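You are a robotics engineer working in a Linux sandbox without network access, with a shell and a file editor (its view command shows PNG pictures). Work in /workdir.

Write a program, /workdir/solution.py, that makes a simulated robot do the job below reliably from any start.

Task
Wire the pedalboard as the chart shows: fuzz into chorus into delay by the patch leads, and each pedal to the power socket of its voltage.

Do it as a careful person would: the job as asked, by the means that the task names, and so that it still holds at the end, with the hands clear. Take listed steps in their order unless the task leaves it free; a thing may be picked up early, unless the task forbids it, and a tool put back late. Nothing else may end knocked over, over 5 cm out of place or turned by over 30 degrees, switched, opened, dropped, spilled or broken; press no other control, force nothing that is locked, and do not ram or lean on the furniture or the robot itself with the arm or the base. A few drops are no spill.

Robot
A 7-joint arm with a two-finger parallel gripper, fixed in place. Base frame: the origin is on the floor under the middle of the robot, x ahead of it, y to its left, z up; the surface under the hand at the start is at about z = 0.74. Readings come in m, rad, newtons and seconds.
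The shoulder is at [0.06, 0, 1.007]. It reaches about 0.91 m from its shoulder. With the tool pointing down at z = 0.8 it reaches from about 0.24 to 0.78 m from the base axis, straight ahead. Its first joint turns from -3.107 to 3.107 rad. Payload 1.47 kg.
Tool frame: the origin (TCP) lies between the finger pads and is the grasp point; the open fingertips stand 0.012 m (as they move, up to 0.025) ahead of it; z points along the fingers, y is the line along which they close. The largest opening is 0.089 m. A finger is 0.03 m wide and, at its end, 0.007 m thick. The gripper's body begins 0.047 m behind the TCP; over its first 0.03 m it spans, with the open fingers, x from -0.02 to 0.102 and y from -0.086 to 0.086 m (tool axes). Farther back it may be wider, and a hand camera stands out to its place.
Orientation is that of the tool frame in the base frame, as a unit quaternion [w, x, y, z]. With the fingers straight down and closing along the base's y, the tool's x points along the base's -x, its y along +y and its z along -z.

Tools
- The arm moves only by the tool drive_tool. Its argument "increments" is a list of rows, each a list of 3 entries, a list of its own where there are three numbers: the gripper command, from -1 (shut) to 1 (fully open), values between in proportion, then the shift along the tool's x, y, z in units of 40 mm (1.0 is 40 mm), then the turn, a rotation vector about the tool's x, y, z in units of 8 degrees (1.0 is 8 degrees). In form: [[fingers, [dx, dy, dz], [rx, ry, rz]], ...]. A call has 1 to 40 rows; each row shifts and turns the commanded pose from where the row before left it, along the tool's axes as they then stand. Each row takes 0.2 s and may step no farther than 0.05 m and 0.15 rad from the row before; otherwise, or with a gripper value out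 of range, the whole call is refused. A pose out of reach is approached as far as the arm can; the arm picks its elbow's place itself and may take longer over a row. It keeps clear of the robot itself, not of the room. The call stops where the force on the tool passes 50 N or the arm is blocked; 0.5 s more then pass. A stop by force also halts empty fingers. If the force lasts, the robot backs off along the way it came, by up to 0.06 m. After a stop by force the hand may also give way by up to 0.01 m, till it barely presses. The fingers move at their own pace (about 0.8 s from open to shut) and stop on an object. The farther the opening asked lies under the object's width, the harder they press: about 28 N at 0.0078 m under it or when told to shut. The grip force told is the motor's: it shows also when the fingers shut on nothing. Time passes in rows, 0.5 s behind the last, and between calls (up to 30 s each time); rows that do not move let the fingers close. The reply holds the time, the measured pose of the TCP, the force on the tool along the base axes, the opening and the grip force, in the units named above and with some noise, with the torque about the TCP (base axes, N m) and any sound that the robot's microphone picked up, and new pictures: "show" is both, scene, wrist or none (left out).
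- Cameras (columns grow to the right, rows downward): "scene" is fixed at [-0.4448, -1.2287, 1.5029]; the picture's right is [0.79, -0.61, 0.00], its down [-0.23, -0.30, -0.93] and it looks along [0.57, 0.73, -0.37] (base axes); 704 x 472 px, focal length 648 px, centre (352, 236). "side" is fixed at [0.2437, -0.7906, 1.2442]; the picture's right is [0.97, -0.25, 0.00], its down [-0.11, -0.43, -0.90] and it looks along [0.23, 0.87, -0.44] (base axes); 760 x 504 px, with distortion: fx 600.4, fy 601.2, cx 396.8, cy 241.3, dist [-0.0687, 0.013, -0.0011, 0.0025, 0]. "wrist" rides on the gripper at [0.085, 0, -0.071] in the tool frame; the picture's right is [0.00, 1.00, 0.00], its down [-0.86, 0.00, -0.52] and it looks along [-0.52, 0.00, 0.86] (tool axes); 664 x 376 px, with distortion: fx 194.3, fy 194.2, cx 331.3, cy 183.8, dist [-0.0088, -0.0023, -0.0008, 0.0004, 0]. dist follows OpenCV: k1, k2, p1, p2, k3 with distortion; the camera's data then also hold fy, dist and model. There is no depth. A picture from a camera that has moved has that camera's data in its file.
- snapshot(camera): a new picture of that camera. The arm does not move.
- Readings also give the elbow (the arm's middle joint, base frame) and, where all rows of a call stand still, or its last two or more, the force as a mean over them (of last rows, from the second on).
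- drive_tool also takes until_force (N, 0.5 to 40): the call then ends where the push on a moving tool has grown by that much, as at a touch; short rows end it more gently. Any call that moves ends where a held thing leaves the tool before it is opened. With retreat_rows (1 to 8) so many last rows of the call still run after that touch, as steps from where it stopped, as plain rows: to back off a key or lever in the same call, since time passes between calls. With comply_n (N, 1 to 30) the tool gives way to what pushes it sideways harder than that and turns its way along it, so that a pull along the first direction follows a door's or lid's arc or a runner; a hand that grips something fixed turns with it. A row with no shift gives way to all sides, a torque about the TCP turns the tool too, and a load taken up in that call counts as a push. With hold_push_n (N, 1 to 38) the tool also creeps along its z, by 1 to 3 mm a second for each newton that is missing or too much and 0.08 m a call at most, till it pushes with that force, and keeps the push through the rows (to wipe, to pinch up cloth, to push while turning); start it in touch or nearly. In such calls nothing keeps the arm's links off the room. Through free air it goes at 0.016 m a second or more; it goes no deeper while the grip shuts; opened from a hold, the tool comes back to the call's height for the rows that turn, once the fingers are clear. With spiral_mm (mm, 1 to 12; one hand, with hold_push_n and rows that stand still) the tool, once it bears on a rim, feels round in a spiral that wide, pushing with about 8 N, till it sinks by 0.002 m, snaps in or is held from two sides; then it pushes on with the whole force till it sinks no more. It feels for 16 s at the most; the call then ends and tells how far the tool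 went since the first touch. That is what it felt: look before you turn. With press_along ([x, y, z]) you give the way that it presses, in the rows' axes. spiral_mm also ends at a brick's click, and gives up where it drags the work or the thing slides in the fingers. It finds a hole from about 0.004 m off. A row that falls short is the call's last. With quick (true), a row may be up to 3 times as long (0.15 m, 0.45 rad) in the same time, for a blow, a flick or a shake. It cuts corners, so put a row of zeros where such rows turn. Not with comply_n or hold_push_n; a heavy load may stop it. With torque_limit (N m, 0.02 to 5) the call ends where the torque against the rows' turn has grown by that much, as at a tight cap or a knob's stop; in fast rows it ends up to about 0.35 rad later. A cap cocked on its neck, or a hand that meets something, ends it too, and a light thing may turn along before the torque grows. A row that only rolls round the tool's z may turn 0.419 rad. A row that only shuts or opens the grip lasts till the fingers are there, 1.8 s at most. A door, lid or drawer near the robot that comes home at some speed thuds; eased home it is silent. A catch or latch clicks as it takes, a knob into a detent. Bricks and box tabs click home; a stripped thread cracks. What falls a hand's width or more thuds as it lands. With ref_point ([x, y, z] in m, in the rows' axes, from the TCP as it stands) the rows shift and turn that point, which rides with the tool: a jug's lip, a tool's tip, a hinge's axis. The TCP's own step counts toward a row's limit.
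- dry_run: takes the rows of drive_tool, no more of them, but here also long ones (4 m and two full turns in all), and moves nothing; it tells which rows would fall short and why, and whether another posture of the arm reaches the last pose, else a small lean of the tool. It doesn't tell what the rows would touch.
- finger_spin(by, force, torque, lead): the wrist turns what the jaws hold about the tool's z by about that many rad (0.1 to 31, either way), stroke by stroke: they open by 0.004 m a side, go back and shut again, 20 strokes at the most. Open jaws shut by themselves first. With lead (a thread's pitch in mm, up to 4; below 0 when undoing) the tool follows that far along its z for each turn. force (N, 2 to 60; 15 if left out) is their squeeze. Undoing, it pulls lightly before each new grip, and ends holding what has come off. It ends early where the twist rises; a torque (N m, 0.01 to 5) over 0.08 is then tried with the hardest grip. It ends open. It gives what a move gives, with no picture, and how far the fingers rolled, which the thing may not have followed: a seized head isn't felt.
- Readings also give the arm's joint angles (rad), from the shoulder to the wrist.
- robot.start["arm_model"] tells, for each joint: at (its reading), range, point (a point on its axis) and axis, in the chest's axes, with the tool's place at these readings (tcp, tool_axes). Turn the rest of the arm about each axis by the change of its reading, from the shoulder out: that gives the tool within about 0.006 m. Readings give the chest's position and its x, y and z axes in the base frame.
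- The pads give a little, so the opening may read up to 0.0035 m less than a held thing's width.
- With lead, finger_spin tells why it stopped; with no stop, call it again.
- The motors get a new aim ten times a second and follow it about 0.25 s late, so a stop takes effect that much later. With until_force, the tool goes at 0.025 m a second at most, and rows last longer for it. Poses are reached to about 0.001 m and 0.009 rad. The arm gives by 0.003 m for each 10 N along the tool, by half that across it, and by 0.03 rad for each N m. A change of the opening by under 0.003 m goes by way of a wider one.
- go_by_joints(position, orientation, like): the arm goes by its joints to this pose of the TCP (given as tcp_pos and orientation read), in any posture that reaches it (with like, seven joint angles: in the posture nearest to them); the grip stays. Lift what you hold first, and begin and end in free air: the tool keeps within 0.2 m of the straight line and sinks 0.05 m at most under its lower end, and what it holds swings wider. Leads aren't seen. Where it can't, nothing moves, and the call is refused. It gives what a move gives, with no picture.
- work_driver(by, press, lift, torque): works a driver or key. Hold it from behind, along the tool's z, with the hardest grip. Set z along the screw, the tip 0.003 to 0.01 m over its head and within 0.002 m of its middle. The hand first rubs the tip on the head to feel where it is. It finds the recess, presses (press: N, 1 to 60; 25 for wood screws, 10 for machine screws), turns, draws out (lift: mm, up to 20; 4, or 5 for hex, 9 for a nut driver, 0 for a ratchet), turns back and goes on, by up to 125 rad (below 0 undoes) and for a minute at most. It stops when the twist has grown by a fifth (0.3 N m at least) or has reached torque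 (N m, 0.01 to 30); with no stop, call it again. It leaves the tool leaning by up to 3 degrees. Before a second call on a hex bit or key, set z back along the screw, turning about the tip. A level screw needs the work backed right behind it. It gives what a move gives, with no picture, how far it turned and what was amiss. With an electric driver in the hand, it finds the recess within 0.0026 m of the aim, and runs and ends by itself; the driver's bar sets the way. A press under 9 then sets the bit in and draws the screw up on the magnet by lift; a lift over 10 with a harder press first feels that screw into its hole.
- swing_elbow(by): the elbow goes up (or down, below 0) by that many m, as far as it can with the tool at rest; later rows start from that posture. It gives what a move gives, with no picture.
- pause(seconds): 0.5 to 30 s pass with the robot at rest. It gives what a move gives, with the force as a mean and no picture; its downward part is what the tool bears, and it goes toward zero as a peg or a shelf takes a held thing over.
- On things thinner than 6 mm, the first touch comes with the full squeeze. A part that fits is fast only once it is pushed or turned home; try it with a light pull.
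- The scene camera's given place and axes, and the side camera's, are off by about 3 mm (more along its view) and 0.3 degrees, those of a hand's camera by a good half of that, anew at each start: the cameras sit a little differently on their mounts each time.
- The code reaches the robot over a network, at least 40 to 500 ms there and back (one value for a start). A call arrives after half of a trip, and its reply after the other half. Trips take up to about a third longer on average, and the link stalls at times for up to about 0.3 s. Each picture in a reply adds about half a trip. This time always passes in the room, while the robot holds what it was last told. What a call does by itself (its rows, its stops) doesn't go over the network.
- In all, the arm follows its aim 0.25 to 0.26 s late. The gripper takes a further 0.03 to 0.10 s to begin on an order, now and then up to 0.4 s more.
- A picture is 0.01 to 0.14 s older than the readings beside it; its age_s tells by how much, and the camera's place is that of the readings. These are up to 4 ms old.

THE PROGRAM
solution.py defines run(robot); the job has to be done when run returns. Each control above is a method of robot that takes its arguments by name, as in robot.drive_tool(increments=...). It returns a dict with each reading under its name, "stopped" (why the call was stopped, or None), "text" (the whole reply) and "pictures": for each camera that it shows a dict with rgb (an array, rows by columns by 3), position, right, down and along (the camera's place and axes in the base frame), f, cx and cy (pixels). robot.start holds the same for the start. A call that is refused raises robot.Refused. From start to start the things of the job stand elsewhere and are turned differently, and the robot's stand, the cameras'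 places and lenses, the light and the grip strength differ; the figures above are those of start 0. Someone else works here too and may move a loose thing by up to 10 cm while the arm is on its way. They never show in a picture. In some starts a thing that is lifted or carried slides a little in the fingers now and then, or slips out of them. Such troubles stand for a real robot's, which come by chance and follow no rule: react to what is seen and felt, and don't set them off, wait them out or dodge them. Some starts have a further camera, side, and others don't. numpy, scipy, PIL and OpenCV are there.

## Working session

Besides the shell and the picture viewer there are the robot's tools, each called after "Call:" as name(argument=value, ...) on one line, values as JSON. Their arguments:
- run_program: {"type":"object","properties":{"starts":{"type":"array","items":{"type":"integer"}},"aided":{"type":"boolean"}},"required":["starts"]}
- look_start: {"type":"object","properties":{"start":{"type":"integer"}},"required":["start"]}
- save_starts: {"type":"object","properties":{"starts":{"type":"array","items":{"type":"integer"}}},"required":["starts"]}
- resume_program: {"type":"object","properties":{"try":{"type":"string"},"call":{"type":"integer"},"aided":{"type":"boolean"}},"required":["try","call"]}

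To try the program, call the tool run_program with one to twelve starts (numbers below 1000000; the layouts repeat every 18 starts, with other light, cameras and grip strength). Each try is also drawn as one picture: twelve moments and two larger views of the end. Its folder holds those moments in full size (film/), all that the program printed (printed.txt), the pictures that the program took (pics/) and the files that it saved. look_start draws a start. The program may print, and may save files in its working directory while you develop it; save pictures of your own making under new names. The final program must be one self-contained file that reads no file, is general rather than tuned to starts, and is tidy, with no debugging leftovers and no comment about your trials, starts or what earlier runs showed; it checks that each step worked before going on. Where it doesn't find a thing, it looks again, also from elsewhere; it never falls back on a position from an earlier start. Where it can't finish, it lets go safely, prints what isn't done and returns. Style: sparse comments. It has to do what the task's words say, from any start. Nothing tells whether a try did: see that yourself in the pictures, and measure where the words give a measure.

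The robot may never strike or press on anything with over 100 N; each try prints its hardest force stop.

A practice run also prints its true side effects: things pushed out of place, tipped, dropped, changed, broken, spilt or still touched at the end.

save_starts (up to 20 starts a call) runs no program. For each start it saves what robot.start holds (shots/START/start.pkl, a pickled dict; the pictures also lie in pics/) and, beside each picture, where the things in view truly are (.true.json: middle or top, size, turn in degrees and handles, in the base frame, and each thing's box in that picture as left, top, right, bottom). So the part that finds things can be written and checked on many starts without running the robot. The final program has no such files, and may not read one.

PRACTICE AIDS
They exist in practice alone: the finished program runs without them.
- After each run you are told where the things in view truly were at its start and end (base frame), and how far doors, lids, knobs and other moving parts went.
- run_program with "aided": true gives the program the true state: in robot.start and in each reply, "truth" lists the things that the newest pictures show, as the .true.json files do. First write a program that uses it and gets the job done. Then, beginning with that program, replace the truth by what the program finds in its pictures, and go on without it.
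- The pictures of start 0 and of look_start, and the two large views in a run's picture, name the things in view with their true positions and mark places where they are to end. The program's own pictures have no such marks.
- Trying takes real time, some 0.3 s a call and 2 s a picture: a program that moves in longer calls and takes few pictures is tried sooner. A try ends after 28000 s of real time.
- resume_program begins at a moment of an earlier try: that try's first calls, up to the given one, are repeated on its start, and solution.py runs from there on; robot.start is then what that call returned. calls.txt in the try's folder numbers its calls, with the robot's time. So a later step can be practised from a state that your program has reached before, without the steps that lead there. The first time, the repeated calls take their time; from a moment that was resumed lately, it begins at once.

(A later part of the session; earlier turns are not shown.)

Call:
run_program(starts=[0,2,12,15], aided=true)

```text
start 0: the program ran to its end; ended at 1889 s after 614 calls; force stops 0; side effects: none; picture: runs/009_start0/film.png
truly, at the start (base frame, m): yellow patch lead middle [0.376, 0.001, 0.743]; yellow patch plug middle [0.479, 0.079, 0.747], turned -64.0 degrees; yellow patch plug middle [0.501, 0.032, 0.747], turned -64.0 degrees; red patch lead middle [0.328, -0.113, 0.743]; red patch plug middle [0.457, -0.109, 0.747], turned -100.0 degrees; red patch plug middle [0.448, -0.161, 0.747], turned -100.0 degrees; black power lead middle [0.4, 0.16, 0.742]; black power plug middle [0.502, 0.214, 0.746], turned -75.0 degrees; black power plug middle [0.515, 0.164, 0.746], turned -75.0 degrees; white power lead middle [0.426, -0.101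, 0.743]; white power plug middle [0.53, -0.05, 0.746], turned -81.0 degrees; white power plug middle [0.538, -0.102, 0.746], turned -81.0 degrees; blue power lead middle [0.399, -0.224, 0.742]; blue power plug middle [0.505, -0.269, 0.746], turned -126.0 degrees; blue power plug middle [0.474, -0.311, 0.746], turned -126.0 degrees; pedalboard middle [0.648, -0.026, 0.781], turned -90.0 degrees
truly, at the end (base frame, m): yellow patch lead middle [0.451, 0.054, 0.76]; yellow patch plug middle [0.569, 0.148, 0.778], turned -93.0 degrees; yellow patch plug middle [0.559, -0.057, 0.778], turned -93.0 degrees; red patch lead middle [0.426, -0.155, 0.758]; red patch plug middle [0.547, -0.126, 0.778], turned -93.0 degrees; red patch plug middle [0.553, -0.186, 0.778], turned -93.0 degrees; black power lead middle [0.4, 0.16, 0.742]; black power plug middle [0.502, 0.214, 0.746], turned -75.0 degrees; black power plug middle [0.515, 0.164, 0.746], turned -75.0 degrees; white power lead middle [0.445, -0.044, 0.758]; white power plug middle [0.555, 0.007, 0.778], turned -93.0 degrees; white power plug middle [0.55, -0.091, 0.778], turned -93.0 degrees; blue power lead middle [0.465, -0.082, 0.767]; blue power plug middle [0.557, 0.047, 0.778], turned -93.0 degrees; blue power plug middle [0.544, -0.221, 0.779], turned -95.0 degrees; pedalboard middle [0.635, -0.025, 0.781], turned -93.0 degrees
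pos [-151, -133, 34]
 1434   laid [-163, -187] 0
 1441 white [-51, -154, 7] -34 like 0.75 err 2.0
 1441   -> SHIFT [-72, -139] body 0.23 {'0B': 0.43}
 1454   took open 11.6 tip z 0.7 F [0.1, -0.0, 0.1]
 1469   laid [-92, -69] 18
 1476 white [-62, -77, 7] -14 like 0.78 err 1.3
 1476   -> chorus 12V [-80, -73] body 0.00 {'0B': 0.0, '0c': 0.48}
 1488   took open 11.9 tip z 1.2 F [0.0, 0.2, 0.0]
 1496   follow True (1, 2) [0.3, 0.1] -0.0
 1512   push True depth 9.5 snap stopped in row 14
 1523 blue [-67, -303, 7] -33 like 0.84 err 0.9; [-39, -260, 7] -33 like 0.83 err 1.1
 1523   -> power 18V [-54, -250] body 0.00 {'0B': 0.2, '0c': 0.47, '1B': 0.0, '1c': 0.47}
 1537   took open 12.1 tip z 1.6 F [0.1, 0.1, -0.2]
 1567   push True depth 9.5 snap stopped in row 13
 1588 blue [-110, -246, 8] -67 like 0.83 err 2.2
 1588   -> delay 18V [-117, -229] body 0.09 {'0B': 0.09, '0c': 0.6}
 1612   took open 11.6 tip z 2.6 F [-0.0, -0.1, 0.2]
 1614   IN-HAND tip off [0.1, -1.6, 1.8] axis [-0.99, -0.05, 0.16]
 1629   IN-HAND tip off [-0.2, -1.0, 1.8] axis [-0.99, -0.06, 0.16]
 1644   push False depth 5.2 None stopped in row 11
 1654   push False depth 5.4 None stopped in row 12
 1665   push False depth 1.2 None stopped in row 10
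 1683   laid [-157, -129] 37
 1690   follow True (2, 4) [-0.0, -0.3] -0.0
 1690 blue [-142, -140, 7] -40 like 0.83 err 1.2
 1690   -> SHIFT [-187, -90] cable 0.57 {'0B': 1.3, '0c': 0.57}
 1706   took open 2.8 tip z 0.9 F [0.1, 0.0, 0.1]
 1718   laid [-167, -190] 25
 1725 blue [-128, -218, 8] -63 like 0.83 err 1.3
 1725   -> delay 18V [-136, -202] body 0.00 {'0B': 0.0, '0c': 0.52}
 1744   took open 11.7 tip z 1.0 F [-0.3, -0.1, -0.1]
 1746   IN-HAND tip off [0.2, -0.8, 2.0] axis [-0.99, -0.04, 0.12]
 1776   push False depth 6.5 None stopped in row 12
 1787   push False depth 6.8 None stopped in row 12
 1798   push False depth 2.3 None stopped in row 9:
 1817   laid [-176, -132] 36
 1824   follow True (2, 4) [0.0, -0.1] 0.0
 1824 blue [-147, -152, 7] -40 like 0.82 err 0.8
 1824   -> delay 18V [-161, -141] body 0.58 {'0B': 0.58, '0c': 0.93}
 1838   took open 11.9 tip z 1.0 F [-0.0, 0.0, -0.0]
 1867   push True depth 9.2 snap stopped in row 13
{'fuzz OUT': np.float64(-0.002), 'chorus IN': np.float64(-0.002), 'chorus OUT': np.float64(0.008), 'delay IN': np.float64(-0.002), 'fuzz 9V': None, 'power 9V': None, 'chorus 12V': np.float64(0.003), 'power 12V': np.float64(0.002), 'delay 18V': np.float64(0.003), 'power 18V': np.float64(0.002)}
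calls 669 time 1888.3

start 2: the program ran to its end; ended at 747 s after 305 calls; force stops 0; side effects: none; picture: runs/009_start2/film.png
truly, at the start (base frame, m): yellow patch lead middle [0.207, 0.32, 0.744]; yellow patch plug middle [0.306, 0.403, 0.747], turned -62.0 degrees; yellow patch plug middle [0.33, 0.357, 0.747], turned -62.0 degrees; red patch lead middle [0.404, 0.202, 0.743]; red patch plug middle [0.466, 0.315, 0.747], turned -41.0 degrees; red patch plug middle [0.505, 0.281, 0.747], turned -41.0 degrees; black power lead middle [0.187, 0.43, 0.742]; black power plug middle [0.233, 0.536, 0.746], turned -36.0 degrees; black power plug middle [0.274, 0.506, 0.746], turned -36.0 degrees; white power lead middle [0.288, 0.384, 0.742]; white power plug middle [0.387, 0.443, 0.746], turned -72.0 degrees; white power plug middle [0.403, 0.394, 0.746], turned -72.0 degrees; blue power lead middle [0.532, 0.08, 0.742]; blue power plug middle [0.565, 0.19, 0.746], turned -29.0 degrees; blue power plug middle [0.61, 0.165, 0.746], turned -29.0 degrees; fuse middle [0.619, -0.044, 0.759], turned 135.0 degrees
truly, at the end (base frame, m): yellow patch lead middle [0.347, 0.371, 0.759]; yellow patch plug middle [0.351, 0.527, 0.778], turned -44.0 degrees; yellow patch plug middle [0.496, 0.383, 0.778], turned -45.0 degrees; red patch lead middle [0.479, 0.225, 0.76]; red patch plug middle [0.546, 0.334, 0.778], turned -45.0 degrees; red patch plug middle [0.589, 0.291, 0.778], turned -45.0 degrees; black power lead middle [0.283, 0.435, 0.76]; black power plug middle [0.321, 0.546, 0.778], turned -44.0 degrees; black power plug middle [0.389, 0.477, 0.778], turned -45.0 degrees; white power lead middle [0.394, 0.328, 0.76]; white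 power plug middle [0.446, 0.422, 0.778], turned -45.0 degrees; white power plug middle [0.516, 0.353, 0.778], turned -45.0 degrees; blue power lead middle [0.452, 0.296, 0.763]; blue power plug middle [0.418, 0.45, 0.778], turned -44.0 degrees; blue power plug middle [0.609, 0.262, 0.778], turned -45.0 degrees; pedalboard middle [0.524, 0.46, 0.781], turned -45.0 degrees

white lead: the fingers do not get down to the lead
  434   follow True (2, 4) [0.1, 0.1] -0.0
  434 white [-6, 77, 8] -20 like 0.66 err 1.9
  434   -> SHIFT [-125, 97] cable 1.67 {'0B': 4.33, '0c': 2.07}
white lead: the fingers do not get down to the lead
  455   follow True (2, 4) [-0.0, 0.1] 0.0
  455 white [-6, 77, 8] -20 like 0.65 err 2.2
  455   -> SHIFT [-125, 97] cable 1.70 {'0B': 4.37, '0c': 2.5}
white lead: the fingers do not get down to the lead
  475   follow True (2, 4) [-0.3, -0.1] 0.0
  475 white [-5, 77, 8] -20 like 0.67 err 2.4
  475   -> SHIFT [-82, 101] cable 2.66 {'0B': 4.4, '0c': 2.66}
white lead: the fingers do not get down to the lead
  494 white [-5, 77, 8] -20 like 0.65 err 2.3
  494   -> SHIFT [-106, 102] cable 2.14 {'0B': 4.41, '0c': 2.14}
white lead: the fingers do not get down to the lead
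  515   follow True (2, 4) [0.2, 0.1] -0.0
  515 white [-5, 77, 8] -20 like 0.67 err 2.2
  515   -> SHIFT [-106, 101] cable 1.82 {'0B': 4.41, '0c': 2.22}
white lead: the fingers do not get down to the lead
  535   follow True (2, 4) [0.0, 0.1] -0.0
  535 white [-5, 77, 8] -20 like 0.65 err 2.1
  535   -> SHIFT [-70, 99] cable 2.79 {'0B': 4.41, '0c': 2.79}
white lead: the fingers do not get down to the lead
  554   follow True (2, 4) [-0.0, -0.1] 0.0
  554 white [-5, 77, 8] -20 like 0.66 err 2.3
  554   -> SHIFT [-86, 101] cable 1.32 {'0B': 4.43, '0c': 1.72}
  566   took open 3.4 tip z 0.8 F [0.4, 0.2, 0.4]
  576   laid [-116, 41] 32
  586 white [-35, 79, 7] 10 like 0.74 err 0.9
  586   -> power 12V [-60, 75] body 0.16 {'0B': 0.16, '0c': 0.47}
  596   took open 11.9 tip z 1.0 F [-0.2, 0.1, 0.3]
  613   push True depth 9.6 snap stopped in row 13
  622 blue [-68, -268, 7] 15 like 0.84 err 0.9; [-82, -218, 6] 15 like 0.83 err 0.6
  622   -> power 18V [-99, -223] body 0.00 {'0B': 0.35, '0c': 0.47, '1B': 0.0, '1c': 0.47}
  643   took open 11.9 tip z 1.0 F [-0.1, 0.0, 0.2]
  672   push True depth 9.4 snap stopped in row 13
  682 blue [-96, -232, 7] -74 like 0.83 err 0.7
  682   -> delay 18V [-100, -215] body 0.03 {'0B': 0.03, '0c': 0.48}
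  703   took open 11.6 tip z 1.1 F [-0.0, 0.2, -0.1]
  730   push True depth 9.8 snap stopped in row 14
{'fuzz OUT': np.float64(-0.002), 'chorus IN': np.float64(-0.002), 'chorus OUT': np.float64(-0.002), 'delay IN': np.float64(-0.002), 'fuzz 9V': None, 'power 9V': np.float64(0.0), 'chorus 12V': None, 'power 12V': np.float64(0.002), 'delay 18V': np.float64(0.002), 'power 18V': np.float64(0.002)}
calls 355 time 747.3

start 12: the program ran to its end; ended at 713 s after 261 calls; force stops 0; side effects: none; picture: runs/009_start12/film.png
truly, at the start (base frame, m): yellow patch lead middle [0.23, 0.404, 0.743]; yellow patch plug middle [0.267, 0.527, 0.747], turned -28.0 degrees; yellow patch plug middle [0.312, 0.503, 0.747], turned -28.0 degrees; red patch lead middle [0.346, 0.266, 0.744]; red patch plug middle [0.427, 0.366, 0.747], turned -51.0 degrees; red patch plug middle [0.46, 0.326, 0.747], turned -51.0 degrees; black power lead middle [0.11, 0.57, 0.742]; black power plug middle [0.177, 0.665, 0.746], turned -48.0 degrees; black power plug middle [0.211, 0.627, 0.746], turned -48.0 degrees; white power lead middle [0.307, 0.341, 0.742]; white power plug middle [0.373, 0.436, 0.746], turned -47.0 degrees; white power plug middle [0.408, 0.398, 0.746], turned -47.0 degrees; blue power lead middle [0.45, 0.269, 0.742]; blue power plug middle [0.557, 0.311, 0.746], turned -81.0 degrees; blue power plug middle [0.566, 0.26, 0.746], turned -81.0 degrees
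truly, at the end (base frame, m): yellow patch lead middle [0.301, 0.479, 0.759]; yellow patch plug middle [0.311, 0.631, 0.778], turned -45.0 degrees; yellow patch plug middle [0.454, 0.485, 0.778], turned -46.0 degrees; red patch lead middle [0.438, 0.324, 0.761]; red patch plug middle [0.503, 0.435, 0.778], turned -45.0 degrees; red patch plug middle [0.545, 0.392, 0.778], turned -45.0 degrees; black power lead middle [0.221, 0.531, 0.752]; black power plug middle [0.181, 0.667, 0.746], turned -4.0 degrees; black power plug middle [0.349, 0.582, 0.778], turned -46.0 degrees; white power lead middle [0.357, 0.418, 0.758]; white power plug middle [0.405, 0.524, 0.778], turned -45.0 degrees; white power plug middle [0.474, 0.455, 0.778], turned -46.0 degrees; blue power lead middle [0.427, 0.416, 0.773]; blue power plug middle [0.377, 0.553, 0.778], turned -45.0 degrees; blue power plug middle [0.565, 0.362, 0.778], turned -46.0 degrees; pedalboard middle [0.483, 0.562, 0.781], turned -46.0 degrees
black lead: no posture of the arm serves
  452 white [-86, -67, 7] -1 like 0.77 err 1.4; [-84, -15, 10] -3 like 0.59 err 3.8
  452   -> chorus 12V [-104, -67] body 0.00 {'0B': 0.16, '0c': 0.47, '1B': 3.63, '1c': 0.54}
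  463   took open 12.0 tip z 2.0 F [-0.1, -0.1, 0.0]
  486   push True depth 9.9 snap stopped in row 13
  496 white [-65, 1, 7] 6 like 0.76 err 1.3
  496   -> power 12V [-83, -1] body 0.54 {'0B': 0.54, '0c': 0.55}
  512   took open 11.5 tip z 0.8 F [-0.2, -0.1, -0.0]
  525   IN-HAND tip off [-2.1, -0.0, 0.2] axis [-1.0, -0.0, -0.0]
  530   push True depth 8.1 snap stopped in row 14
  541 blue [-74, -286, 7] -33 like 0.84 err 1.3; [-43, -241, 6] -34 like 0.83 err 1.4
  541   -> delay 18V [-89, -276] body 0.00 {'0B': 0.29, '0c': 0.47, '1B': 0.39, '1c': 0.5}
  556   took open 11.9 tip z 0.6 F [-0.1, -0.1, -0.1]
  583   push True depth 10.5 snap stopped in row 14
  593 blue [-50, -235, 7] -56 like 0.78 err 1.0
  593   -> SHIFT [-131, -142] cable 0.68 {'0B': 0.86, '0c': 0.68}
  608   took open 2.8 tip z 0.9 F [0.0, -0.1, 0.1]
  620   laid [-171, -222] 26
  627 blue [-35, -234, 6] -27 like 0.80 err 0.6
  627   -> SHIFT [-122, -193] cable 0.57 {'0B': 1.0, '0c': 0.57}
  640   took open 2.9 tip z 0.4 F [-0.0, -0.2, 0.0]
  651   laid [-192, -263] 18
  662 blue [-84, -259, 7] -47 like 0.82 err 1.0
  662   -> power 18V [-97, -246] body 0.04 {'0B': 0.04, '0c': 0.68}
  675   took open 12.2 tip z 1.9 F [-0.0, -0.3, 0.1]
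  708   push True depth 10.9 snap no stop
Traceback (most recent call last):
  File "/workdir/dev3.py", line 59, in run
    try: j.work()
         ~~~~~~^^
  File "/workdir/core.py", line 981, in work
    print(self.inspect([name for lead in CHART for name in lead.sockets]))
          ~~~~~~~~~~~~^^^^^^^^^^^^^^^^^^^^^^^^^^^^^^^^^^^^^^^^^^^^^^^^^^^
  File "/workdir/dev3.py", line 20, in g
    try: out=f(job,*a,**k)
             ~^^^^^^^^^^^^
  File "/workdir/core.py", line 818, in inspect
    sights = self.sights_from([(-0.05, y, 0.18) for y in span])
  File "/workdir/core.py", line 722, in sights_from
    self.prepare(poses)
    ~~~~~~~~~~~~^^^^^^^
  File "/workdir/core.py", line 699, in prepare
    self.hand.prepare(poses, [self.board.point([-0.12, y, 0.24]) for y in (left, 0.0, -0.15)])
    ~~~~~~~~~~~~~~~~~^^^^^^^^^^^^^^^^^^^^^^^^^^^^^^^^^^^^^^^^^^^^^^^^^^^^^^^^^^^^^^^^^^^^^^^^^
  File "/workdir/core.py", line 681, in prepare
    raise Setback('no posture of the arm serves')
core.Setback: no posture of the arm serves
calls 302 time 712.7

start 15: the program ran to its end; ended at 749 s after 303 calls; force stops 0; side effects: none; picture: runs/009_start15/film.png
truly, at the start (base frame, m): yellow patch lead middle [0.245, 0.333, 0.743]; yellow patch plug middle [0.255, 0.461, 0.747], turned -16.0 degrees; yellow patch plug middle [0.305, 0.446, 0.747], turned -16.0 degrees; red patch lead middle [0.354, 0.191, 0.743]; red patch plug middle [0.399, 0.312, 0.747], turned -32.0 degrees; red patch plug middle [0.443, 0.284, 0.747], turned -32.0 degrees; black power lead middle [0.15, 0.484, 0.742]; black power plug middle [0.21, 0.583, 0.746], turned -44.0 degrees; black power plug middle [0.247, 0.547, 0.746], turned -44.0 degrees; white power lead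 middle [0.33, 0.307, 0.742]; white power plug middle [0.36, 0.419, 0.746], turned -28.0 degrees; white power plug middle [0.406, 0.395, 0.746], turned -28.0 degrees; blue power lead middle [0.511, 0.092, 0.742]; blue power plug middle [0.497, 0.206, 0.746], turned -6.0 degrees; blue power plug middle [0.549, 0.2, 0.746], turned -6.0 degrees; pickup ring middle [-0.046, 0.713, 0.746], turned -42.0 degrees
truly, at the end (base frame, m): yellow patch lead middle [0.29, 0.428, 0.76]; yellow patch plug middle [0.303, 0.58, 0.778], turned -46.0 degrees; yellow patch plug middle [0.443, 0.431, 0.778], turned -47.0 degrees; red patch lead middle [0.42, 0.274, 0.76]; red patch plug middle [0.491, 0.38, 0.778], turned -47.0 degrees; red patch plug middle [0.532, 0.336, 0.778], turned -47.0 degrees; black power lead middle [0.228, 0.488, 0.761]; black power plug middle [0.273, 0.601, 0.778], turned -47.0 degrees; black power plug middle [0.34, 0.53, 0.778], turned -47.0 degrees; white power lead middle [0.346, 0.364, 0.757]; white power plug middle [0.394, 0.472, 0.778], turned -47.0 degrees; white power plug middle [0.461, 0.4, 0.778], turned -47.0 degrees; blue power lead middle [0.395, 0.345, 0.764]; blue power plug middle [0.367, 0.501, 0.778], turned -47.0 degrees; blue power plug middle [0.55, 0.306, 0.778], turned -47.0 degrees; pedalboard middle [0.473, 0.507, 0.781], turned -47.0 degrees
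 err 0.5
  322   -> fuzz 9V [-75, 233] body 0.00 {'1B': 1.18, '1c': 0.48, '0B': 0.34, '0c': 0.47}
  337   took open 12.0 tip z 0.9 F [-0.1, 0.1, 0.2]
  357   push True depth 10.4 snap stopped in row 14
  366 black [-48, 178, 5] 7 like 0.61 err 0.6
  366   -> SHIFT [-116, 171] cable 0.52 {'0B': 2.47, '0c': 0.52}
  379   took open 2.8 tip z 0.7 F [-0.4, 0.0, -0.0]
  389   laid [-136, 211] 22
  395 black [-48, 235, 7] 40 like 0.60 err 1.7
  395   -> SHIFT [-119, 183] cable 0.55 {'0B': 0.84, '0c': 0.55}
  408   took open 3.1 tip z -0.1 F [0.2, 0.2, 0.0]
  417   laid [-179, 213] -10
  424 black [-76, 228, 7] 24 like 0.61 err 2.9
  424   -> SHIFT [-121, 208] cable 0.47 {'0B': 0.59, '0c': 0.47}
  439   took open 2.9 tip z -0.3 F [0.0, 0.1, 0.2]
  448   laid [-171, 188] 9
  454 black [-93, 190, 6] 12 like 0.64 err 1.2
  454   -> power 9V [-111, 186] body 0.03 {'0B': 0.43, '0c': 0.48}
  466   took open 11.8 tip z 1.0 F [-0.0, -0.0, -0.3]
  488   push True depth 9.5 snap stopped in row 14
  497 white [-61, 15, 6] 19 like 0.76 err 1.4; [-51, -17, 7] 27 like 0.72 err 1.3
  497   -> power 12V [-78, 10] body 0.00 {'1B': 3.0, '1c': 0.51, '0B': 0.21, '0c': 0.57}
  511   took open 12.1 tip z 0.4 F [0.0, -0.0, 0.1]
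  533   push True depth 10.2 snap stopped in row 13
  543 white [-37, -21, 6] 21 like 0.70 err 1.0
  543   -> SHIFT [-113, -46] cable 0.54 {'0B': 3.17, '0c': 0.54}
  555   took open 2.6 tip z 0.9 F [-0.0, 0.0, 0.4]
  565   laid [-183, -56] -16
  574 white [-80, -84, 7] -11 like 0.78 err 1.5
  574   -> chorus 12V [-98, -81] body 0.03 {'0B': 0.03, '0c': 0.47}
  586   took open 12.0 tip z 0.7 F [0.0, 0.1, -0.0]
  604   push True depth 9.7 snap stopped in row 13
  614 blue [-110, -230, 7] 40 like 0.84 err 1.4; [-76, -269, 7] 40 like 0.83 err 1.8
  614   -> power 18V [-124, -242] body 0.00 {'1B': 0.58, '1c': 0.52, '0B': 0.0, '0c': 0.47}
  636   took open 12.1 tip z 1.7 F [-0.1, -0.3, 0.1]
  667   push True depth 9.7 snap stopped in row 13
  678 blue [-101, -233, 7] -74 like 0.82 err 2.3
  678   -> delay 18V [-106, -216] body 0.01 {'0B': 0.01, '0c': 0.56}
  702   took open 11.6 tip z 2.3 F [-0.2, -0.3, 0.0]
  730   push True depth 8.8 snap stopped in row 13
{'fuzz OUT': np.float64(-0.002), 'chorus IN': np.float64(-0.002), 'chorus OUT': np.float64(-0.002), 'delay IN': np.float64(-0.002), 'fuzz 9V': None, 'power 9V': None, 'chorus 12V': np.float64(0.003), 'power 12V': np.float64(0.003), 'delay 18V': np.float64(0.002), 'power 18V': np.float64(0.003)}
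calls 349 time 748.6
```

```bash
cd /workdir; ls; wc -l src/*.py; cat src/a_base.py src/b_board.py
```

```text
__pycache__
an1.py
ba0.py
build.sh
cam0.py
core.py
dev1.py
dev2.py
dev3.py
ds.py
lib0.py
mont.py
pics
runs
shots
solution.py
src
start0
t1.py
t10.py
t11.py
t12.py
t2.py
t3.py
t4.py
t5.py
t6.py
t7.py
t8.py
t9.py
t_kin.py
t_spot.py
tmp
truthtab.py
  153 src/a_base.py
  107 src/b_board.py
  276 src/c_leads.py
  144 src/d_hand.py
  303 src/e_job.py
  983 total
"""Wires the pedalboard: two patch leads and three power leads, guided by the hand camera."""
from typing import NamedTuple

import cv2
import numpy as np
from scipy import ndimage
from scipy.optimize import least_squares
from scipy.spatial.transform import Rotation
from scipy.special import expit

UP = np.array([0.0, 0.0, 1.0])
BENCH = 0.74

# Board axes: x into the sockets, y to the left, origin on the bench under the middle of the socket row.
SOCKETS = {
    'fuzz IN': 0.2375, 'fuzz 9V': 0.2025, 'fuzz OUT': 0.1675,
    'power 9V': 0.1055, 'power 18V': 0.0655, 'power 12V': 0.0255,
    'chorus IN': -0.0375, 'chorus 12V': -0.0725, 'chorus OUT': -0.1075,
    'delay IN': -0.1675, 'delay 18V': -0.2025, 'delay OUT': -0.2375,
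}
SOCKET_HEIGHT = 0.038
PEDAL_HEIGHT = 0.066
PEDAL_DEPTH = 0.118
LEDGE = 0.013
PEDAL_HUES = {0.2025: 13, -0.0725: 197, -0.2025: 122}

FINGER_REACH = 0.025
FULL_OPENING = 0.089
PLAY = 0.0045
GRIP_BEHIND = 0.018
TETHER = 0.27
OFF_IMAGE = -999.0
SHOULDER = np.array([0.06, 0.0])
MAST = np.array([-0.13, 0.165])


class Lead(NamedTuple):
    colour: str
    sockets: tuple
    radius: float
    body: float
    pin: float
    cable: float


PATCH = dict(radius=0.007, body=0.032, pin=0.030, cable=0.0025)
POWER = dict(radius=0.006, body=0.0265, pin=0.0095, cable=0.00175)
RELIEF = 0.010
CHART = [
    Lead('yellow', ('fuzz OUT', 'chorus IN'), **PATCH),
    Lead('red', ('chorus OUT', 'delay IN'), **PATCH),
    Lead('black', ('fuzz 9V', 'power 9V'), **POWER),
    Lead('white', ('chorus 12V', 'power 12V'), **POWER),
    Lead('blue', ('delay 18V', 'power 18V'), **POWER),
]


class Setback(Exception):
    """A step did not work out."""


def unit(heading):
    return np.array([np.cos(heading), np.sin(heading), 0.0])


def bearing(point):
    return np.arctan2(point[1], point[0] - SHOULDER[0])


def wrap(angle):
    return (angle + np.pi) % (2 * np.pi) - np.pi


def ramp(x, low, high):
    return np.clip((x - low) / (high - low), 0, 1)


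def blur(image, sigma):
    return cv2.GaussianBlur(image, (0, 0), sigma)


def grow(image, reach):
    return cv2.dilate(image, np.ones((2 * reach + 1,) * 2, np.uint8))


def spin(rotvec):
    return cv2.Rodrigues(np.asarray(rotvec, float))[0]


def rotvec(matrix):
    return Rotation.from_matrix(matrix).as_rotvec()


def attitude(heading, pitch=0.0):
    """Tool axes: fingers down, the camera facing along heading, the fingertips swung ahead by pitch."""
    return spin(heading * UP) @ spin([0, -pitch, 0]) @ np.diag([-1.0, 1.0, -1.0])


class View:
    """One picture with its camera; mount is a correction (shift, turn) in the camera's axes."""

    def __init__(self, picture, mount=np.zeros(6)):
        self.picture = picture
        self.rgb = np.ascontiguousarray(picture['rgb'][..., :3])
        u, _, vt = np.linalg.svd(np.array([picture['right'], picture['down'], picture['along']], float))
        self.axes = spin(mount[3:]) @ u @ vt
        self.origin = np.array(picture['position'], float) - mount[:3] @ self.axes
        self.focal = np.array([picture['f'], picture.get('fy', picture['f'])], float)
        self.centre = np.array([picture['cx'], picture['cy']], float)
        self.dist = np.array(picture.get('dist', np.zeros(5)), float)

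    def project(self, points):
        q = (np.asarray(points) - self.origin) @ self.axes.T
        depth = np.maximum(q[..., 2], 1e-6)
        x, y = np.clip(q[..., 0] / depth, -2.2, 2.2), np.clip(q[..., 1] / depth, -2.2, 2.2)
        k1, k2, p1, p2, k3 = self.dist
        r2 = x * x + y * y
        gain = 1 + r2 * (k1 + r2 * (k2 + r2 * k3))
        u = x * gain + 2 * p1 * x * y + p2 * (r2 + 2 * x * x)
        v = y * gain + p1 * (r2 + 2 * y * y) + 2 * p2 * x * y
        return np.where(q[..., 2:] > 0.01, np.stack([u, v], -1) * self.focal + self.centre, OFF_IMAGE)

    def sample(self, image, points, blank=0.0, order=cv2.INTER_LINEAR):
        uv = self.project(points).astype(np.float32)
        flat = uv.reshape(-1, uv.shape[-2], 2)
        out = cv2.remap(image, flat, None, order, borderMode=cv2.BORDER_CONSTANT, borderValue=[blank] * 4)
        return out.reshape(uv.shape[:-1] + image.shape[2:])


class Board:
    def __init__(self, x, y, heading, bench=BENCH):
        self.origin = np.array([x, y, bench])
        self.heading = heading
        self.axes = spin(heading * UP)

    def point(self, local):
        return np.asarray(local, float) @ self.axes.T + self.origin

    def local(self, point):
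        return (np.asarray(point) - self.origin) @ self.axes

    def socket(self, name):
        return self.point([0, SOCKETS[name], SOCKET_HEIGHT])

    def moved(self, ahead, left, turn, up=0.0):
        x, y, z = self.point([ahead, left, up])
        return Board(x, y, self.heading + turn, z)


def grid(*axes):
    return np.stack(np.meshgrid(*axes, indexing='ij'), -1)


def spot_board(views):
    """Rough pose of the board from the three coloured pedals, or None."""
    cell = 0.005
    ticks = np.arange(-1.1, 1.1, cell)
    plane = grid(ticks, ticks, [BENCH + PEDAL_HEIGHT - 0.005])[:, :, 0]
    cover = {side: 0 for side in PEDAL_HUES}
    for view in views:
        hue, sat, val = cv2.split(cv2.cvtColor(view.rgb.astype(np.float32) / 255, cv2.COLOR_RGB2HSV))
        for side, own in PEDAL_HUES.items():
            off = np.abs((hue - own + 180) % 360 - 180)
            warm = own < 60
            mask = (off < (9 if warm else 22)) & (sat > (0.7 if warm else 0.42)) & (val > 0.08)
            flat = view.sample(mask.astype(np.float32), plane)
            patch = blur(flat, 0.03 / cell) - 0.5 * blur(flat, 0.09 / cell)
            cover[side] = cover[side] + np.maximum(patch, 0) / len(views)
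    best = (0.0, None)
    for heading in np.radians(np.arange(-180, 180, 2)):
        score = 1.0
        for side, image in cover.items():
            dx, dy, _ = (unit(heading) * PEDAL_DEPTH / 4 + unit(heading + np.pi / 2) * side) / cell
            score = score * cv2.warpAffine(image, np.float32([[1, 0, -dy], [0, 1, -dx]]), image.shape)
        score *= plane[..., :2] @ unit(heading)[:2] > 0.3
        i, j = np.unravel_index(score.argmax(), score.shape)
        if score[i, j] > best[0]:
            best = (score[i, j], Board(ticks[i], ticks[j], heading))
    return best[1] if best[0] ** (1 / 3) > 0.15 else None


class RingMap:
    """How ring-like the plane of the socket faces looks around each point, in one view."""
    CELL = 0.0005
    RADIUS = 0.0068

    def __init__(self, view, board, span):
        self.view, self.board = view, board
        self.ys = np.arange(-0.245 - span - self.RADIUS, 0.245 + span + self.RADIUS, self.CELL)
        self.zs = SOCKET_HEIGHT + np.arange(-span - self.RADIUS, span + self.RADIUS, self.CELL)
        points = board.point(grid([0.0], self.ys, self.zs)[0])
        image = np.log(np.maximum(view.sample(view.rgb.astype(np.float32), points, order=cv2.INTER_CUBIC), 0) + 8)
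        reach = int(self.RADIUS / self.CELL)
        radius = np.hypot(*np.mgrid[-reach:reach + 1, -reach:reach + 1])
        disc = (radius <= reach).astype(np.float32)
        level = cv2.filter2D(image, -1, disc) ** 2 / disc.sum()
        total = cv2.filter2D(image * image, -1, disc) - level
        radial = -level
        for inner in np.arange(0, reach, 1.5):
            ring = disc * ((radius >= inner) & (radius < inner + 1.5))
            radial += cv2.filter2D(image, -1, ring) ** 2 / ring.sum()
        inside = cv2.erode(view.sample(np.ones(view.rgb.shape[:2], np.float32), points), disc.astype(np.uint8))
        self.score = radial.sum(-1) / (total.sum(-1) + 0.004 * disc.sum()) * (inside > 0.99)

    def index(self, points):
        eye, local = self.board.local(self.view.origin), self.board.local(points)
        hit = eye + (local - eye) * (eye[0] / (eye[0] - local[..., :1]))
        return np.stack([hit[..., 1] - self.ys[0], hit[..., 2] - self.zs[0]]) / self.CELL

    def peak(self, point, reach):
        """Pixel of the ring's centre near a point, or None."""
        i, j = np.round(self.index(point)).astype(int)
        n = int(reach / self.CELL) + 1
        if min(i, j) < n or i + n >= len(self.ys) or j + n >= len(self.zs):
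            return None
        window = self.score[i - n:i + n + 1, j - n:j + n + 1]
        a, b = np.unravel_index(window.argmax(), window.shape)
        if window[a, b] < 0.55 or min(a, b) == 0 or max(a, b) == 2 * n:
            return None
        fine = [0.5 * (lo - hi) / min(lo - 2 * mid + hi, -1e-6)
                for lo, mid, hi in (window[a - 1:a + 2, b], window[a, b - 1:b + 2])]
        local = [0, self.ys[i - n + a] + fine[0] * self.CELL, self.zs[j - n + b] + fine[1] * self.CELL]
        return self.view.project(self.board.point(local))


def match_sockets(views, board, span=0.03):
    """Slides and turns the socket row to where the views show its rings."""
    maps = [RingMap(view, board, span + 0.02) for view in views]
    shifts = np.arange(-span, span, 0.0015)
    poses = grid(shifts, shifts, np.radians(np.arange(-7, 7, 0.4))).reshape(-1, 3)
    along = np.array(list(SOCKETS.values()))
    local = np.stack([poses[:, :1] - along * np.sin(poses[:, 2:]), poses[:, 1:2] + along * np.cos(poses[:, 2:]),
                      np.full((len(poses), len(along)), SOCKET_HEIGHT)], -1)
    points = board.point(local)
    votes = sum(ndimage.map_coordinates(ndimage.maximum_filter(m.score, 5) ** 3, m.index(points), order=1) for m in maps)
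    return board.moved(*poses[votes.sum(1).argmax()])


def sight_sockets(view, board, reach):
    rings = RingMap(view, board, reach + 0.002)
    found = {name: rings.peak(board.socket(name), reach) for name in SOCKETS}
    return {name: pixel for name, pixel in found.items() if pixel is not None}


def fit_board(views, sightings, board, mount=None, slack=0.02):
    """Best board pose for the sighted sockets; with no mount given, the camera's mount is fitted too."""
    def unpack(x):
        return board.moved(*x[:3], x[3] * (mount is None)), (x[4:] if mount is None else mount)

    def misses(x):
        trial, offset = unpack(x)
        return np.concatenate([View(view.picture, offset).project([trial.socket(name) for name in seen]) - list(seen.values())
                               for view, seen in zip(views, sightings) if seen])

    spread = np.array([slack, slack, slack * 2, 0.001] + [0.002] * 3 + [0.003] * 3)
    fit = least_squares(lambda x: np.r_[misses(x).ravel(), 0.15 * x / spread], np.zeros(10),
                        loss='cauchy', f_scale=0.4, x_scale=1e-3)
    return *unpack(fit.x), np.linalg.norm(misses(fit.x), axis=1)
```

```bash
cd /workdir; cat src/c_leads.py
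```

```text
class Sight:
    """A picture of the hand camera, sorted into the colours of the leads as they compare with the mat."""

    def __init__(self, view, board, tcp, axes, opening):
        self.view = view
        half = opening / 2
        finger = [(0.016, half + 0.009, 0.027), (0.016, half + 0.018, -0.014), (0.02, half + 0.03, -0.028),
                  (0.02, 0.1, -0.045), (0.03, 0.1, -0.06)]
        outline = np.array(finger + [(x, -y, z) for x, y, z in finger[::-1]])
        self.clear = 1 - self.mask([view.project(tcp + outline @ axes.T)])
        strips = np.linspace(-0.275, 0.275, 23)
        blocks = [view.project(board.point(grid(xs, strips[i:i + 2], zs))).reshape(-1, 2) for i in range(22)
                  for xs, zs in (([0.0, 0.15, 0.4], [0.0, PEDAL_HEIGHT + 0.003]), ([-LEDGE, 0.0], [0.0, 0.017]))]
        blocks = [block[block[:, 0] != OFF_IMAGE].astype(np.float32) for block in blocks]
        self.open = self.clear * (1 - self.mask([cv2.convexHull(block) for block in blocks if len(block)]))

        logs = np.log(cv2.GaussianBlur(view.rgb.astype(np.float32), (0, 0), 0.6) + 6)
        tint = np.dstack([logs[..., 0] - logs[..., 1], logs[..., 2] - logs[..., 1], logs.mean(-1)])
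        mat = board.point(grid(np.arange(-0.28, -0.02, 0.005), np.arange(-0.3, 0.27, 0.005), [0.0])[:, :, 0])
        level = np.median(view.sample(tint, mat)[view.sample(self.open, mat) > 0.99], 0)
        red, blue, light = cv2.split(tint - level)
        self.bare = ramp(np.hypot(red, blue), 0.13, 0.07) * self.open
        self.open *= blur(self.bare, 12) > 0.15 * blur(self.open, 12)
        light = light - 0.8 * blur(light * (self.bare + 1e-3), 6) / blur(self.bare + 1e-3, 6)
        grey = (ramp(red + blue, 0.06, 0.15) * ramp(red, -0.01, 0.04) * ramp(red, 0.42, 0.28)
                * ramp(blue, -0.03, 0.03) * ramp(blue, 0.26, 0.17))
        self.colours = {
            'yellow': ramp(-blue, 0.35, 0.8) * ramp(red, 0.75, 0.55),
            'red': ramp(red, 0.35, 0.8) * ramp(-blue, 0.3, 0.15),
            'blue': ramp(blue, 0.2, 0.45) * ramp(red, 0.15, 0.0),
        }
        self.colours['white'] = grey * ramp(light, 0.2, 0.5) * (1 - self.others('white'))
        dark = grey * ramp(light, 0.45, 0.2) * (1 - self.others('black'))
        self.colours['black'] = ramp(blur(dark, 0.8), 0.1, 0.6)

    def mask(self, polygons):
        image = np.zeros(self.view.rgb.shape[:2], np.float32)
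        for polygon in polygons:
            cv2.fillPoly(image, [np.round(polygon).astype(np.int32)], 1.0)
        return image

    def others(self, colour):
        return np.max([image if name == 'black' else grow(image, 1)
                       for name, image in self.colours.items() if name != colour], 0)

    def read(self, colour, points):
        """How much of that colour shows toward the points, and how far nothing else stands in the way."""
        own = self.colours[colour]
        both = self.view.sample(np.dstack([own, self.open * np.maximum(1 - self.others(colour), own)]), points)
        return both[..., 0], both[..., 1]


class Plug:
    """Pose of a plug: the middle of its body's front face and the way its pin points."""

    def __init__(self, lead, nose, heading, rise=0.0):
        self.lead, self.nose, self.heading, self.rise = lead, np.array(nose, float), heading, rise
        self.axis = unit(heading) * np.cos(rise) + UP * np.sin(rise)
        self.middle = self.nose - self.axis * lead.body / 2

    def cover(self, eye, points):
        """How far the body, and the thinner parts of its colour, cover the rays from eye through the points."""
        ray, offset = points - eye, eye - self.nose
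        along = ray @ self.axis
        across, aside = ray - along[..., None] * self.axis, offset - (offset @ self.axis) * self.axis
        speed = np.linalg.norm(across, axis=-1)
        nearest = -(across @ aside) / speed ** 2
        miss = np.linalg.norm(aside + nearest[..., None] * across, axis=-1)
        station = offset @ self.axis + nearest * along

        def tube(rear, front, radius):
            chord = np.abs(along) / speed * np.sqrt(np.maximum(radius ** 2 - miss ** 2, 1e-7))
            return expit(np.min([radius - miss, station + chord - rear, front - station + chord], 0) / 0.0005)

        lead = self.lead
        taper = np.interp(station, [-lead.body - RELIEF, -lead.body], [1.2 * lead.cable, 0.6 * lead.radius])
        rest = tube(-0.1, -0.01, taper)
        if lead.colour == 'black':  # the metal pin looks much like this plug
            rest = np.maximum(rest, tube(-0.01, lead.pin, 0.0028))
        return tube(-lead.body, 0, lead.radius), rest

    def surroundings(self, sights):
        lead = self.lead
        spots = grid(np.arange(-lead.body - RELIEF - 0.012, 0.018, 0.001), np.linspace(-1, 1, 27) * (lead.radius + 0.005))
        for sight in sights:
            side = np.cross(self.axis, self.nose - sight.view.origin)
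            points = self.nose + spots @ [self.axis, side / np.linalg.norm(side)]
            yield sight.view.origin, points, *sight.read(lead.colour, points)

    def likeness(self, sights):
        """Near 1 if the sights show a plug right here, near 0 if they don't."""
        shown, seen = np.zeros(3), np.zeros(3)
        for eye, points, own, known in self.surroundings(sights):
            body, rest = self.cover(eye, points)
            zones = np.array([body * (1 - rest), rest * (1 - body), 1 - np.maximum(body, rest)])
            shown += (zones * known * own).sum((1, 2))
            seen += (zones * known).sum((1, 2))
        return float(shown / np.maximum(seen, [100, 40, 200]) @ [0.75, 0.25, -1.0])

    def fitted(self, sights, bench):
        """The pose nearby that best matches the outlines in the sights."""
        def pose(x):
            return Plug(self.lead, self.nose + x[:3], self.heading + x[3], self.rise + x[4])

        def misses(x):
            plug = pose(x)
            flat = [(plug.nose[2] - bench - self.lead.radius) / 0.0015, plug.rise / 0.05]
            return np.concatenate([flat] + [((np.maximum(*plug.cover(eye, points)) - own) * known).ravel()
                                            for eye, points, own, known in patches])

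        patches = list(self.surroundings(sights))
        return pose(least_squares(misses, np.zeros(5), x_scale=[0.002] * 3 + [0.1] * 2, ftol=1e-3, max_nfev=15).x)


def gap_at(lead, name, board, sights):
    """How far a plug of this lead stands out from being home in that socket; None if there is none in it."""
    gaps = np.arange(-0.002, lead.pin, 0.001)
    scores = [Plug(lead, board.socket(name) - gap * unit(board.heading), board.heading).likeness(sights) for gap in gaps]
    return gaps[np.argmax(scores)] if max(scores) > 0.5 else None


class Plan:
    """What a few sights show of the mat before the board, as rasters in the board's axes."""
    CELL = 0.0015
    XS = np.arange(-0.34, 0.03, CELL)
    YS = np.arange(-0.42, 0.38, CELL)

    def __init__(self, board, sights):
        self.board, self.sights = board, sights

    def layer(self, height):
        return self.board.point(grid(self.XS, self.YS, [height])[:, :, 0])

    def at(self, raster, points):
        local = self.board.local(points)
        index = [(local[..., 0] - self.XS[0]) / self.CELL, (local[..., 1] - self.YS[0]) / self.CELL]
        return ndimage.map_coordinates(raster.astype(np.float32), index, order=1, mode='nearest')

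    def evidence(self, lead, height):
        """From -1 where the lead is not at this height to 1 where it is; 0 where that can't be seen."""
        points = self.layer(height)
        readings = [sight.read(lead.colour, points) for sight in self.sights]
        return sum((2 * own - 1) * known for own, known in readings) / np.maximum(sum(k for _, k in readings), 1)

    def plugs(self, lead):
        """The plugs of a lead that lie on the mat, the plainest first."""
        evidence, bench = self.evidence(lead, lead.radius), self.board.origin[2]
        ticks = np.arange(-24, 25) * self.CELL
        headings = np.radians(np.arange(-180, 180, 10))
        scores = []
        for heading in headings:
            along, across, _ = np.moveaxis(grid(ticks, ticks, [0])[:, :, 0] @ spin(heading * UP), -1, 0)
            ahead, aside = along - lead.body / 2, np.abs(across)
            body = (ahead < 0) & (ahead > -lead.body) & (aside < lead.radius)
            tail = (ahead < -lead.body) & (along > -0.034) & (aside < 0.004)
            halo = (ahead < 0.009) & (along > -0.034) & (aside < lead.radius + 0.006) & ~body & ~tail
            kernel = 0.42 * body / body.sum() + 0.08 * tail / tail.sum() - 0.5 * halo / halo.sum()
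            scores.append(cv2.filter2D(evidence, -1, kernel, borderType=cv2.BORDER_CONSTANT))
        best = np.max(scores, 0)
        found = []
        for i, j in sorted(np.argwhere((best == grow(best, 5)) & (best > 0.4)), key=lambda p: -best[tuple(p)])[:5]:
            middle = self.board.point([self.XS[i], self.YS[j], lead.radius])
            heading = self.board.heading + headings[np.argmax([score[i, j] for score in scores])]
            for way in (heading, heading + np.pi):
                plug = Plug(lead, middle + unit(way) * lead.body / 2, way).fitted(self.sights, bench)
                found.append((plug.likeness(self.sights), plug))
        plugs = []
        for likeness, plug in sorted(found, key=lambda pair: -pair[0]):
            plug.like = likeness
            if likeness > DEBUG.get('like', 0.5) and all(np.linalg.norm(p.middle - plug.middle) > 0.011 for p in plugs):
                plugs.append(plug.fitted(self.sights, bench)); plugs[-1].like = likeness
        return plugs

    def trace(self, plug):
        """Points 4 mm apart along the cable behind a plug, as far as it lies on the mat."""
        evidence = np.maximum(self.evidence(plug.lead, plug.lead.cable), self.evidence(plug.lead, 0.006))
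        points, heading = [plug.nose - plug.axis * (plug.lead.body + RELIEF)], plug.heading + np.pi
        for step in range(26):
            kink, bend = grid(np.linspace(-0.25, 0.25, 11), np.linspace(-0.16, 0.16, 9)).reshape(-1, 2).T
            ways = heading + kink[:, None] + bend[:, None] * np.arange(7)
            arcs = points[-1] + 0.004 * np.cumsum(np.stack([np.cos(ways), np.sin(ways), 0 * ways], -1), 1)
            scores = self.at(blur(evidence, 0.7), arcs).mean(1) - 0.5 * np.abs(kink) - 0.7 * np.abs(bend)
            pick = scores.argmax()
            if scores[pick] < -0.15:
                break
            points.append(arcs[pick, 0])
            heading = ways[pick, 0]
        return np.array(points)


class Grip(NamedTuple):
    """A place to take hold of a lead: on the body of a plug, or on the cable behind it."""
    plug: Plug
    spot: np.ndarray
    heading: float
    radius: float
    cost: float

    @property
    def on_body(self):
        return self.radius == self.plug.lead.radius


class Clutter:
    """What is in the fingers' way: the lead itself, other leads lying flat, and all that stands higher."""

    def __init__(self, plan, lead, filled):
        self.plan, self.board, self.lead = plan, plan.board, lead
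        unseen, own = 128, 1 << CHART.index(lead)
        coded = []
        for sight in plan.sights:
            bits = sum((grow(blur(sight.colours[each.colour], 0.6), 1) > 0.6) << i for i, each in enumerate(CHART))
            coded.append(np.where(sight.open > 0, bits, unseen).astype(np.uint8))
        low = high = 0
        for height in np.arange(0.003, 0.05, 0.0035):
            points, once, twice, solid = plan.layer(height), 0, 0, True
            for sight, image in zip(plan.sights, coded):
                bits = sight.view.sample(image, points, unseen, cv2.INTER_NEAREST)
                once, twice, solid = once | bits, twice | once & bits, solid & (bits > 0)
            low, high = (low | twice * solid, high) if height < 0.016 else (low, high | twice * solid)
        bare = np.max([sight.view.sample(sight.bare, plan.layer(0.0)) for sight in plan.sights], 0)
        self.off_mat = grow(1 - grow(bare, 8), 8) > 0.5
        xs, ys = np.moveaxis(grid(plan.XS, plan.YS), -1, 0)
        tall = (high & (unseen - 1 - own) > 0) | (xs > -LEDGE)
        for name, other in filled.items():
            tall |= (xs > -other.body - RELIEF - 0.012) & (np.abs(ys - SOCKETS[name]) < 0.010)
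        self.own = (low | high) & own > 0
        self.others = np.maximum(2.0 * (low & (unseen - 1 - own) > 0), 6.0 * grow((tall | self.off_mat).astype(np.uint8), 2))

    def crowding(self, spots, heading, radius, margin=0):
        """How badly fingers around something of this radius would be hindered at each spot."""
        foot = grid(np.linspace(-0.015, 0.015, 11), np.linspace(-1, 1, 21) * (radius + PLAY + 0.008), [0.0]).reshape(-1, 3)
        points = np.asarray(spots)[..., None, :] + foot @ spin(heading * UP).T
        own = self.plan.at(self.own, points[..., np.abs(foot[:, 1]) > radius + 0.0045, :])
        turn = heading - self.board.heading
        overhang = self.board.local(spots)[..., 0] + 0.058 * abs(np.sin(turn)) + 0.015 * abs(np.cos(turn))
        return self.plan.at(grow(self.others, margin), points).mean(-1) + 3 * own.mean(-1) + 2 * ramp(overhang, -0.006, 0.004)

    def grips(self, plug):
        def facing(heading):
            return heading if np.cos(heading - self.board.heading) > -0.1 else heading + np.pi

        lead = self.lead
        for extra in (0.0, 0.004, 0.008):
            spot, heading = plug.nose - (GRIP_BEHIND + extra) * plug.axis, facing(plug.heading)
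            yield Grip(plug, spot, heading, lead.radius, self.crowding(spot, heading, lead.radius) + 10 * extra)
        cable = self.plan.trace(plug)
        for i in range(3, len(cable) - 4):
            ahead, here, behind = cable[max(i - 4, 0)], cable[i], cable[i + 4]
            spot, heading = (ahead + 2 * here + behind) / 4, facing(np.arctan2(*(ahead - behind)[1::-1]))
            bend = np.linalg.norm(spot - here)
            yield Grip(plug, spot, heading, lead.cable,
                       self.crowding(spot, heading, lead.cable) + 0.45 + 0.008 * i + 60 * max(bend - 0.001, 0))

    def resting_place(self, grip, turns, anchor):
        """Where to take a grip, and by which of the turns, so that the plug comes to lie in the clear."""
        moves = grid(np.arange(-0.09, 0.041, 0.01), np.arange(-0.1, 0.101, 0.01), [0.0]).reshape(-1, 3)
        spots = grip.spot + moves @ self.board.axes.T
        options = []
        for turn in turns:
            heading = grip.plug.heading + turn
            holds = spots + spin(turn * UP) @ (grip.plug.nose - GRIP_BEHIND * grip.plug.axis - grip.spot)
            tips = holds + unit(heading) * (GRIP_BEHIND + self.lead.pin)
            cost = (self.crowding(holds, heading, self.lead.radius, 5) + self.crowding(holds, heading, self.lead.radius)
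                    + 0.2 * self.plan.at(grow(self.others, 3), tips) + 1.5 * np.linalg.norm(moves, axis=1)
                    + 0.5 * abs(wrap(heading - bearing(grip.spot))) + 20 * np.maximum(-0.15 - self.board.local(holds)[:, 0], 0))
            if not grip.on_body:
                cost += 5 * np.maximum(moves[:, 0] + 0.02, 0) + 0.5 * sum(
                    self.crowding(grip.spot + share * (spots - grip.spot), grip.heading + share * turn, grip.radius)
                    for share in (0.5, 1.0))
            if anchor is not None:
                cost += 30 * np.maximum(np.linalg.norm(holds - anchor, axis=1) - TETHER, 0)
            options.append((cost.min(), spots[cost.argmin()], turn))
        return min(options, key=lambda option: option[0])[1:]
```

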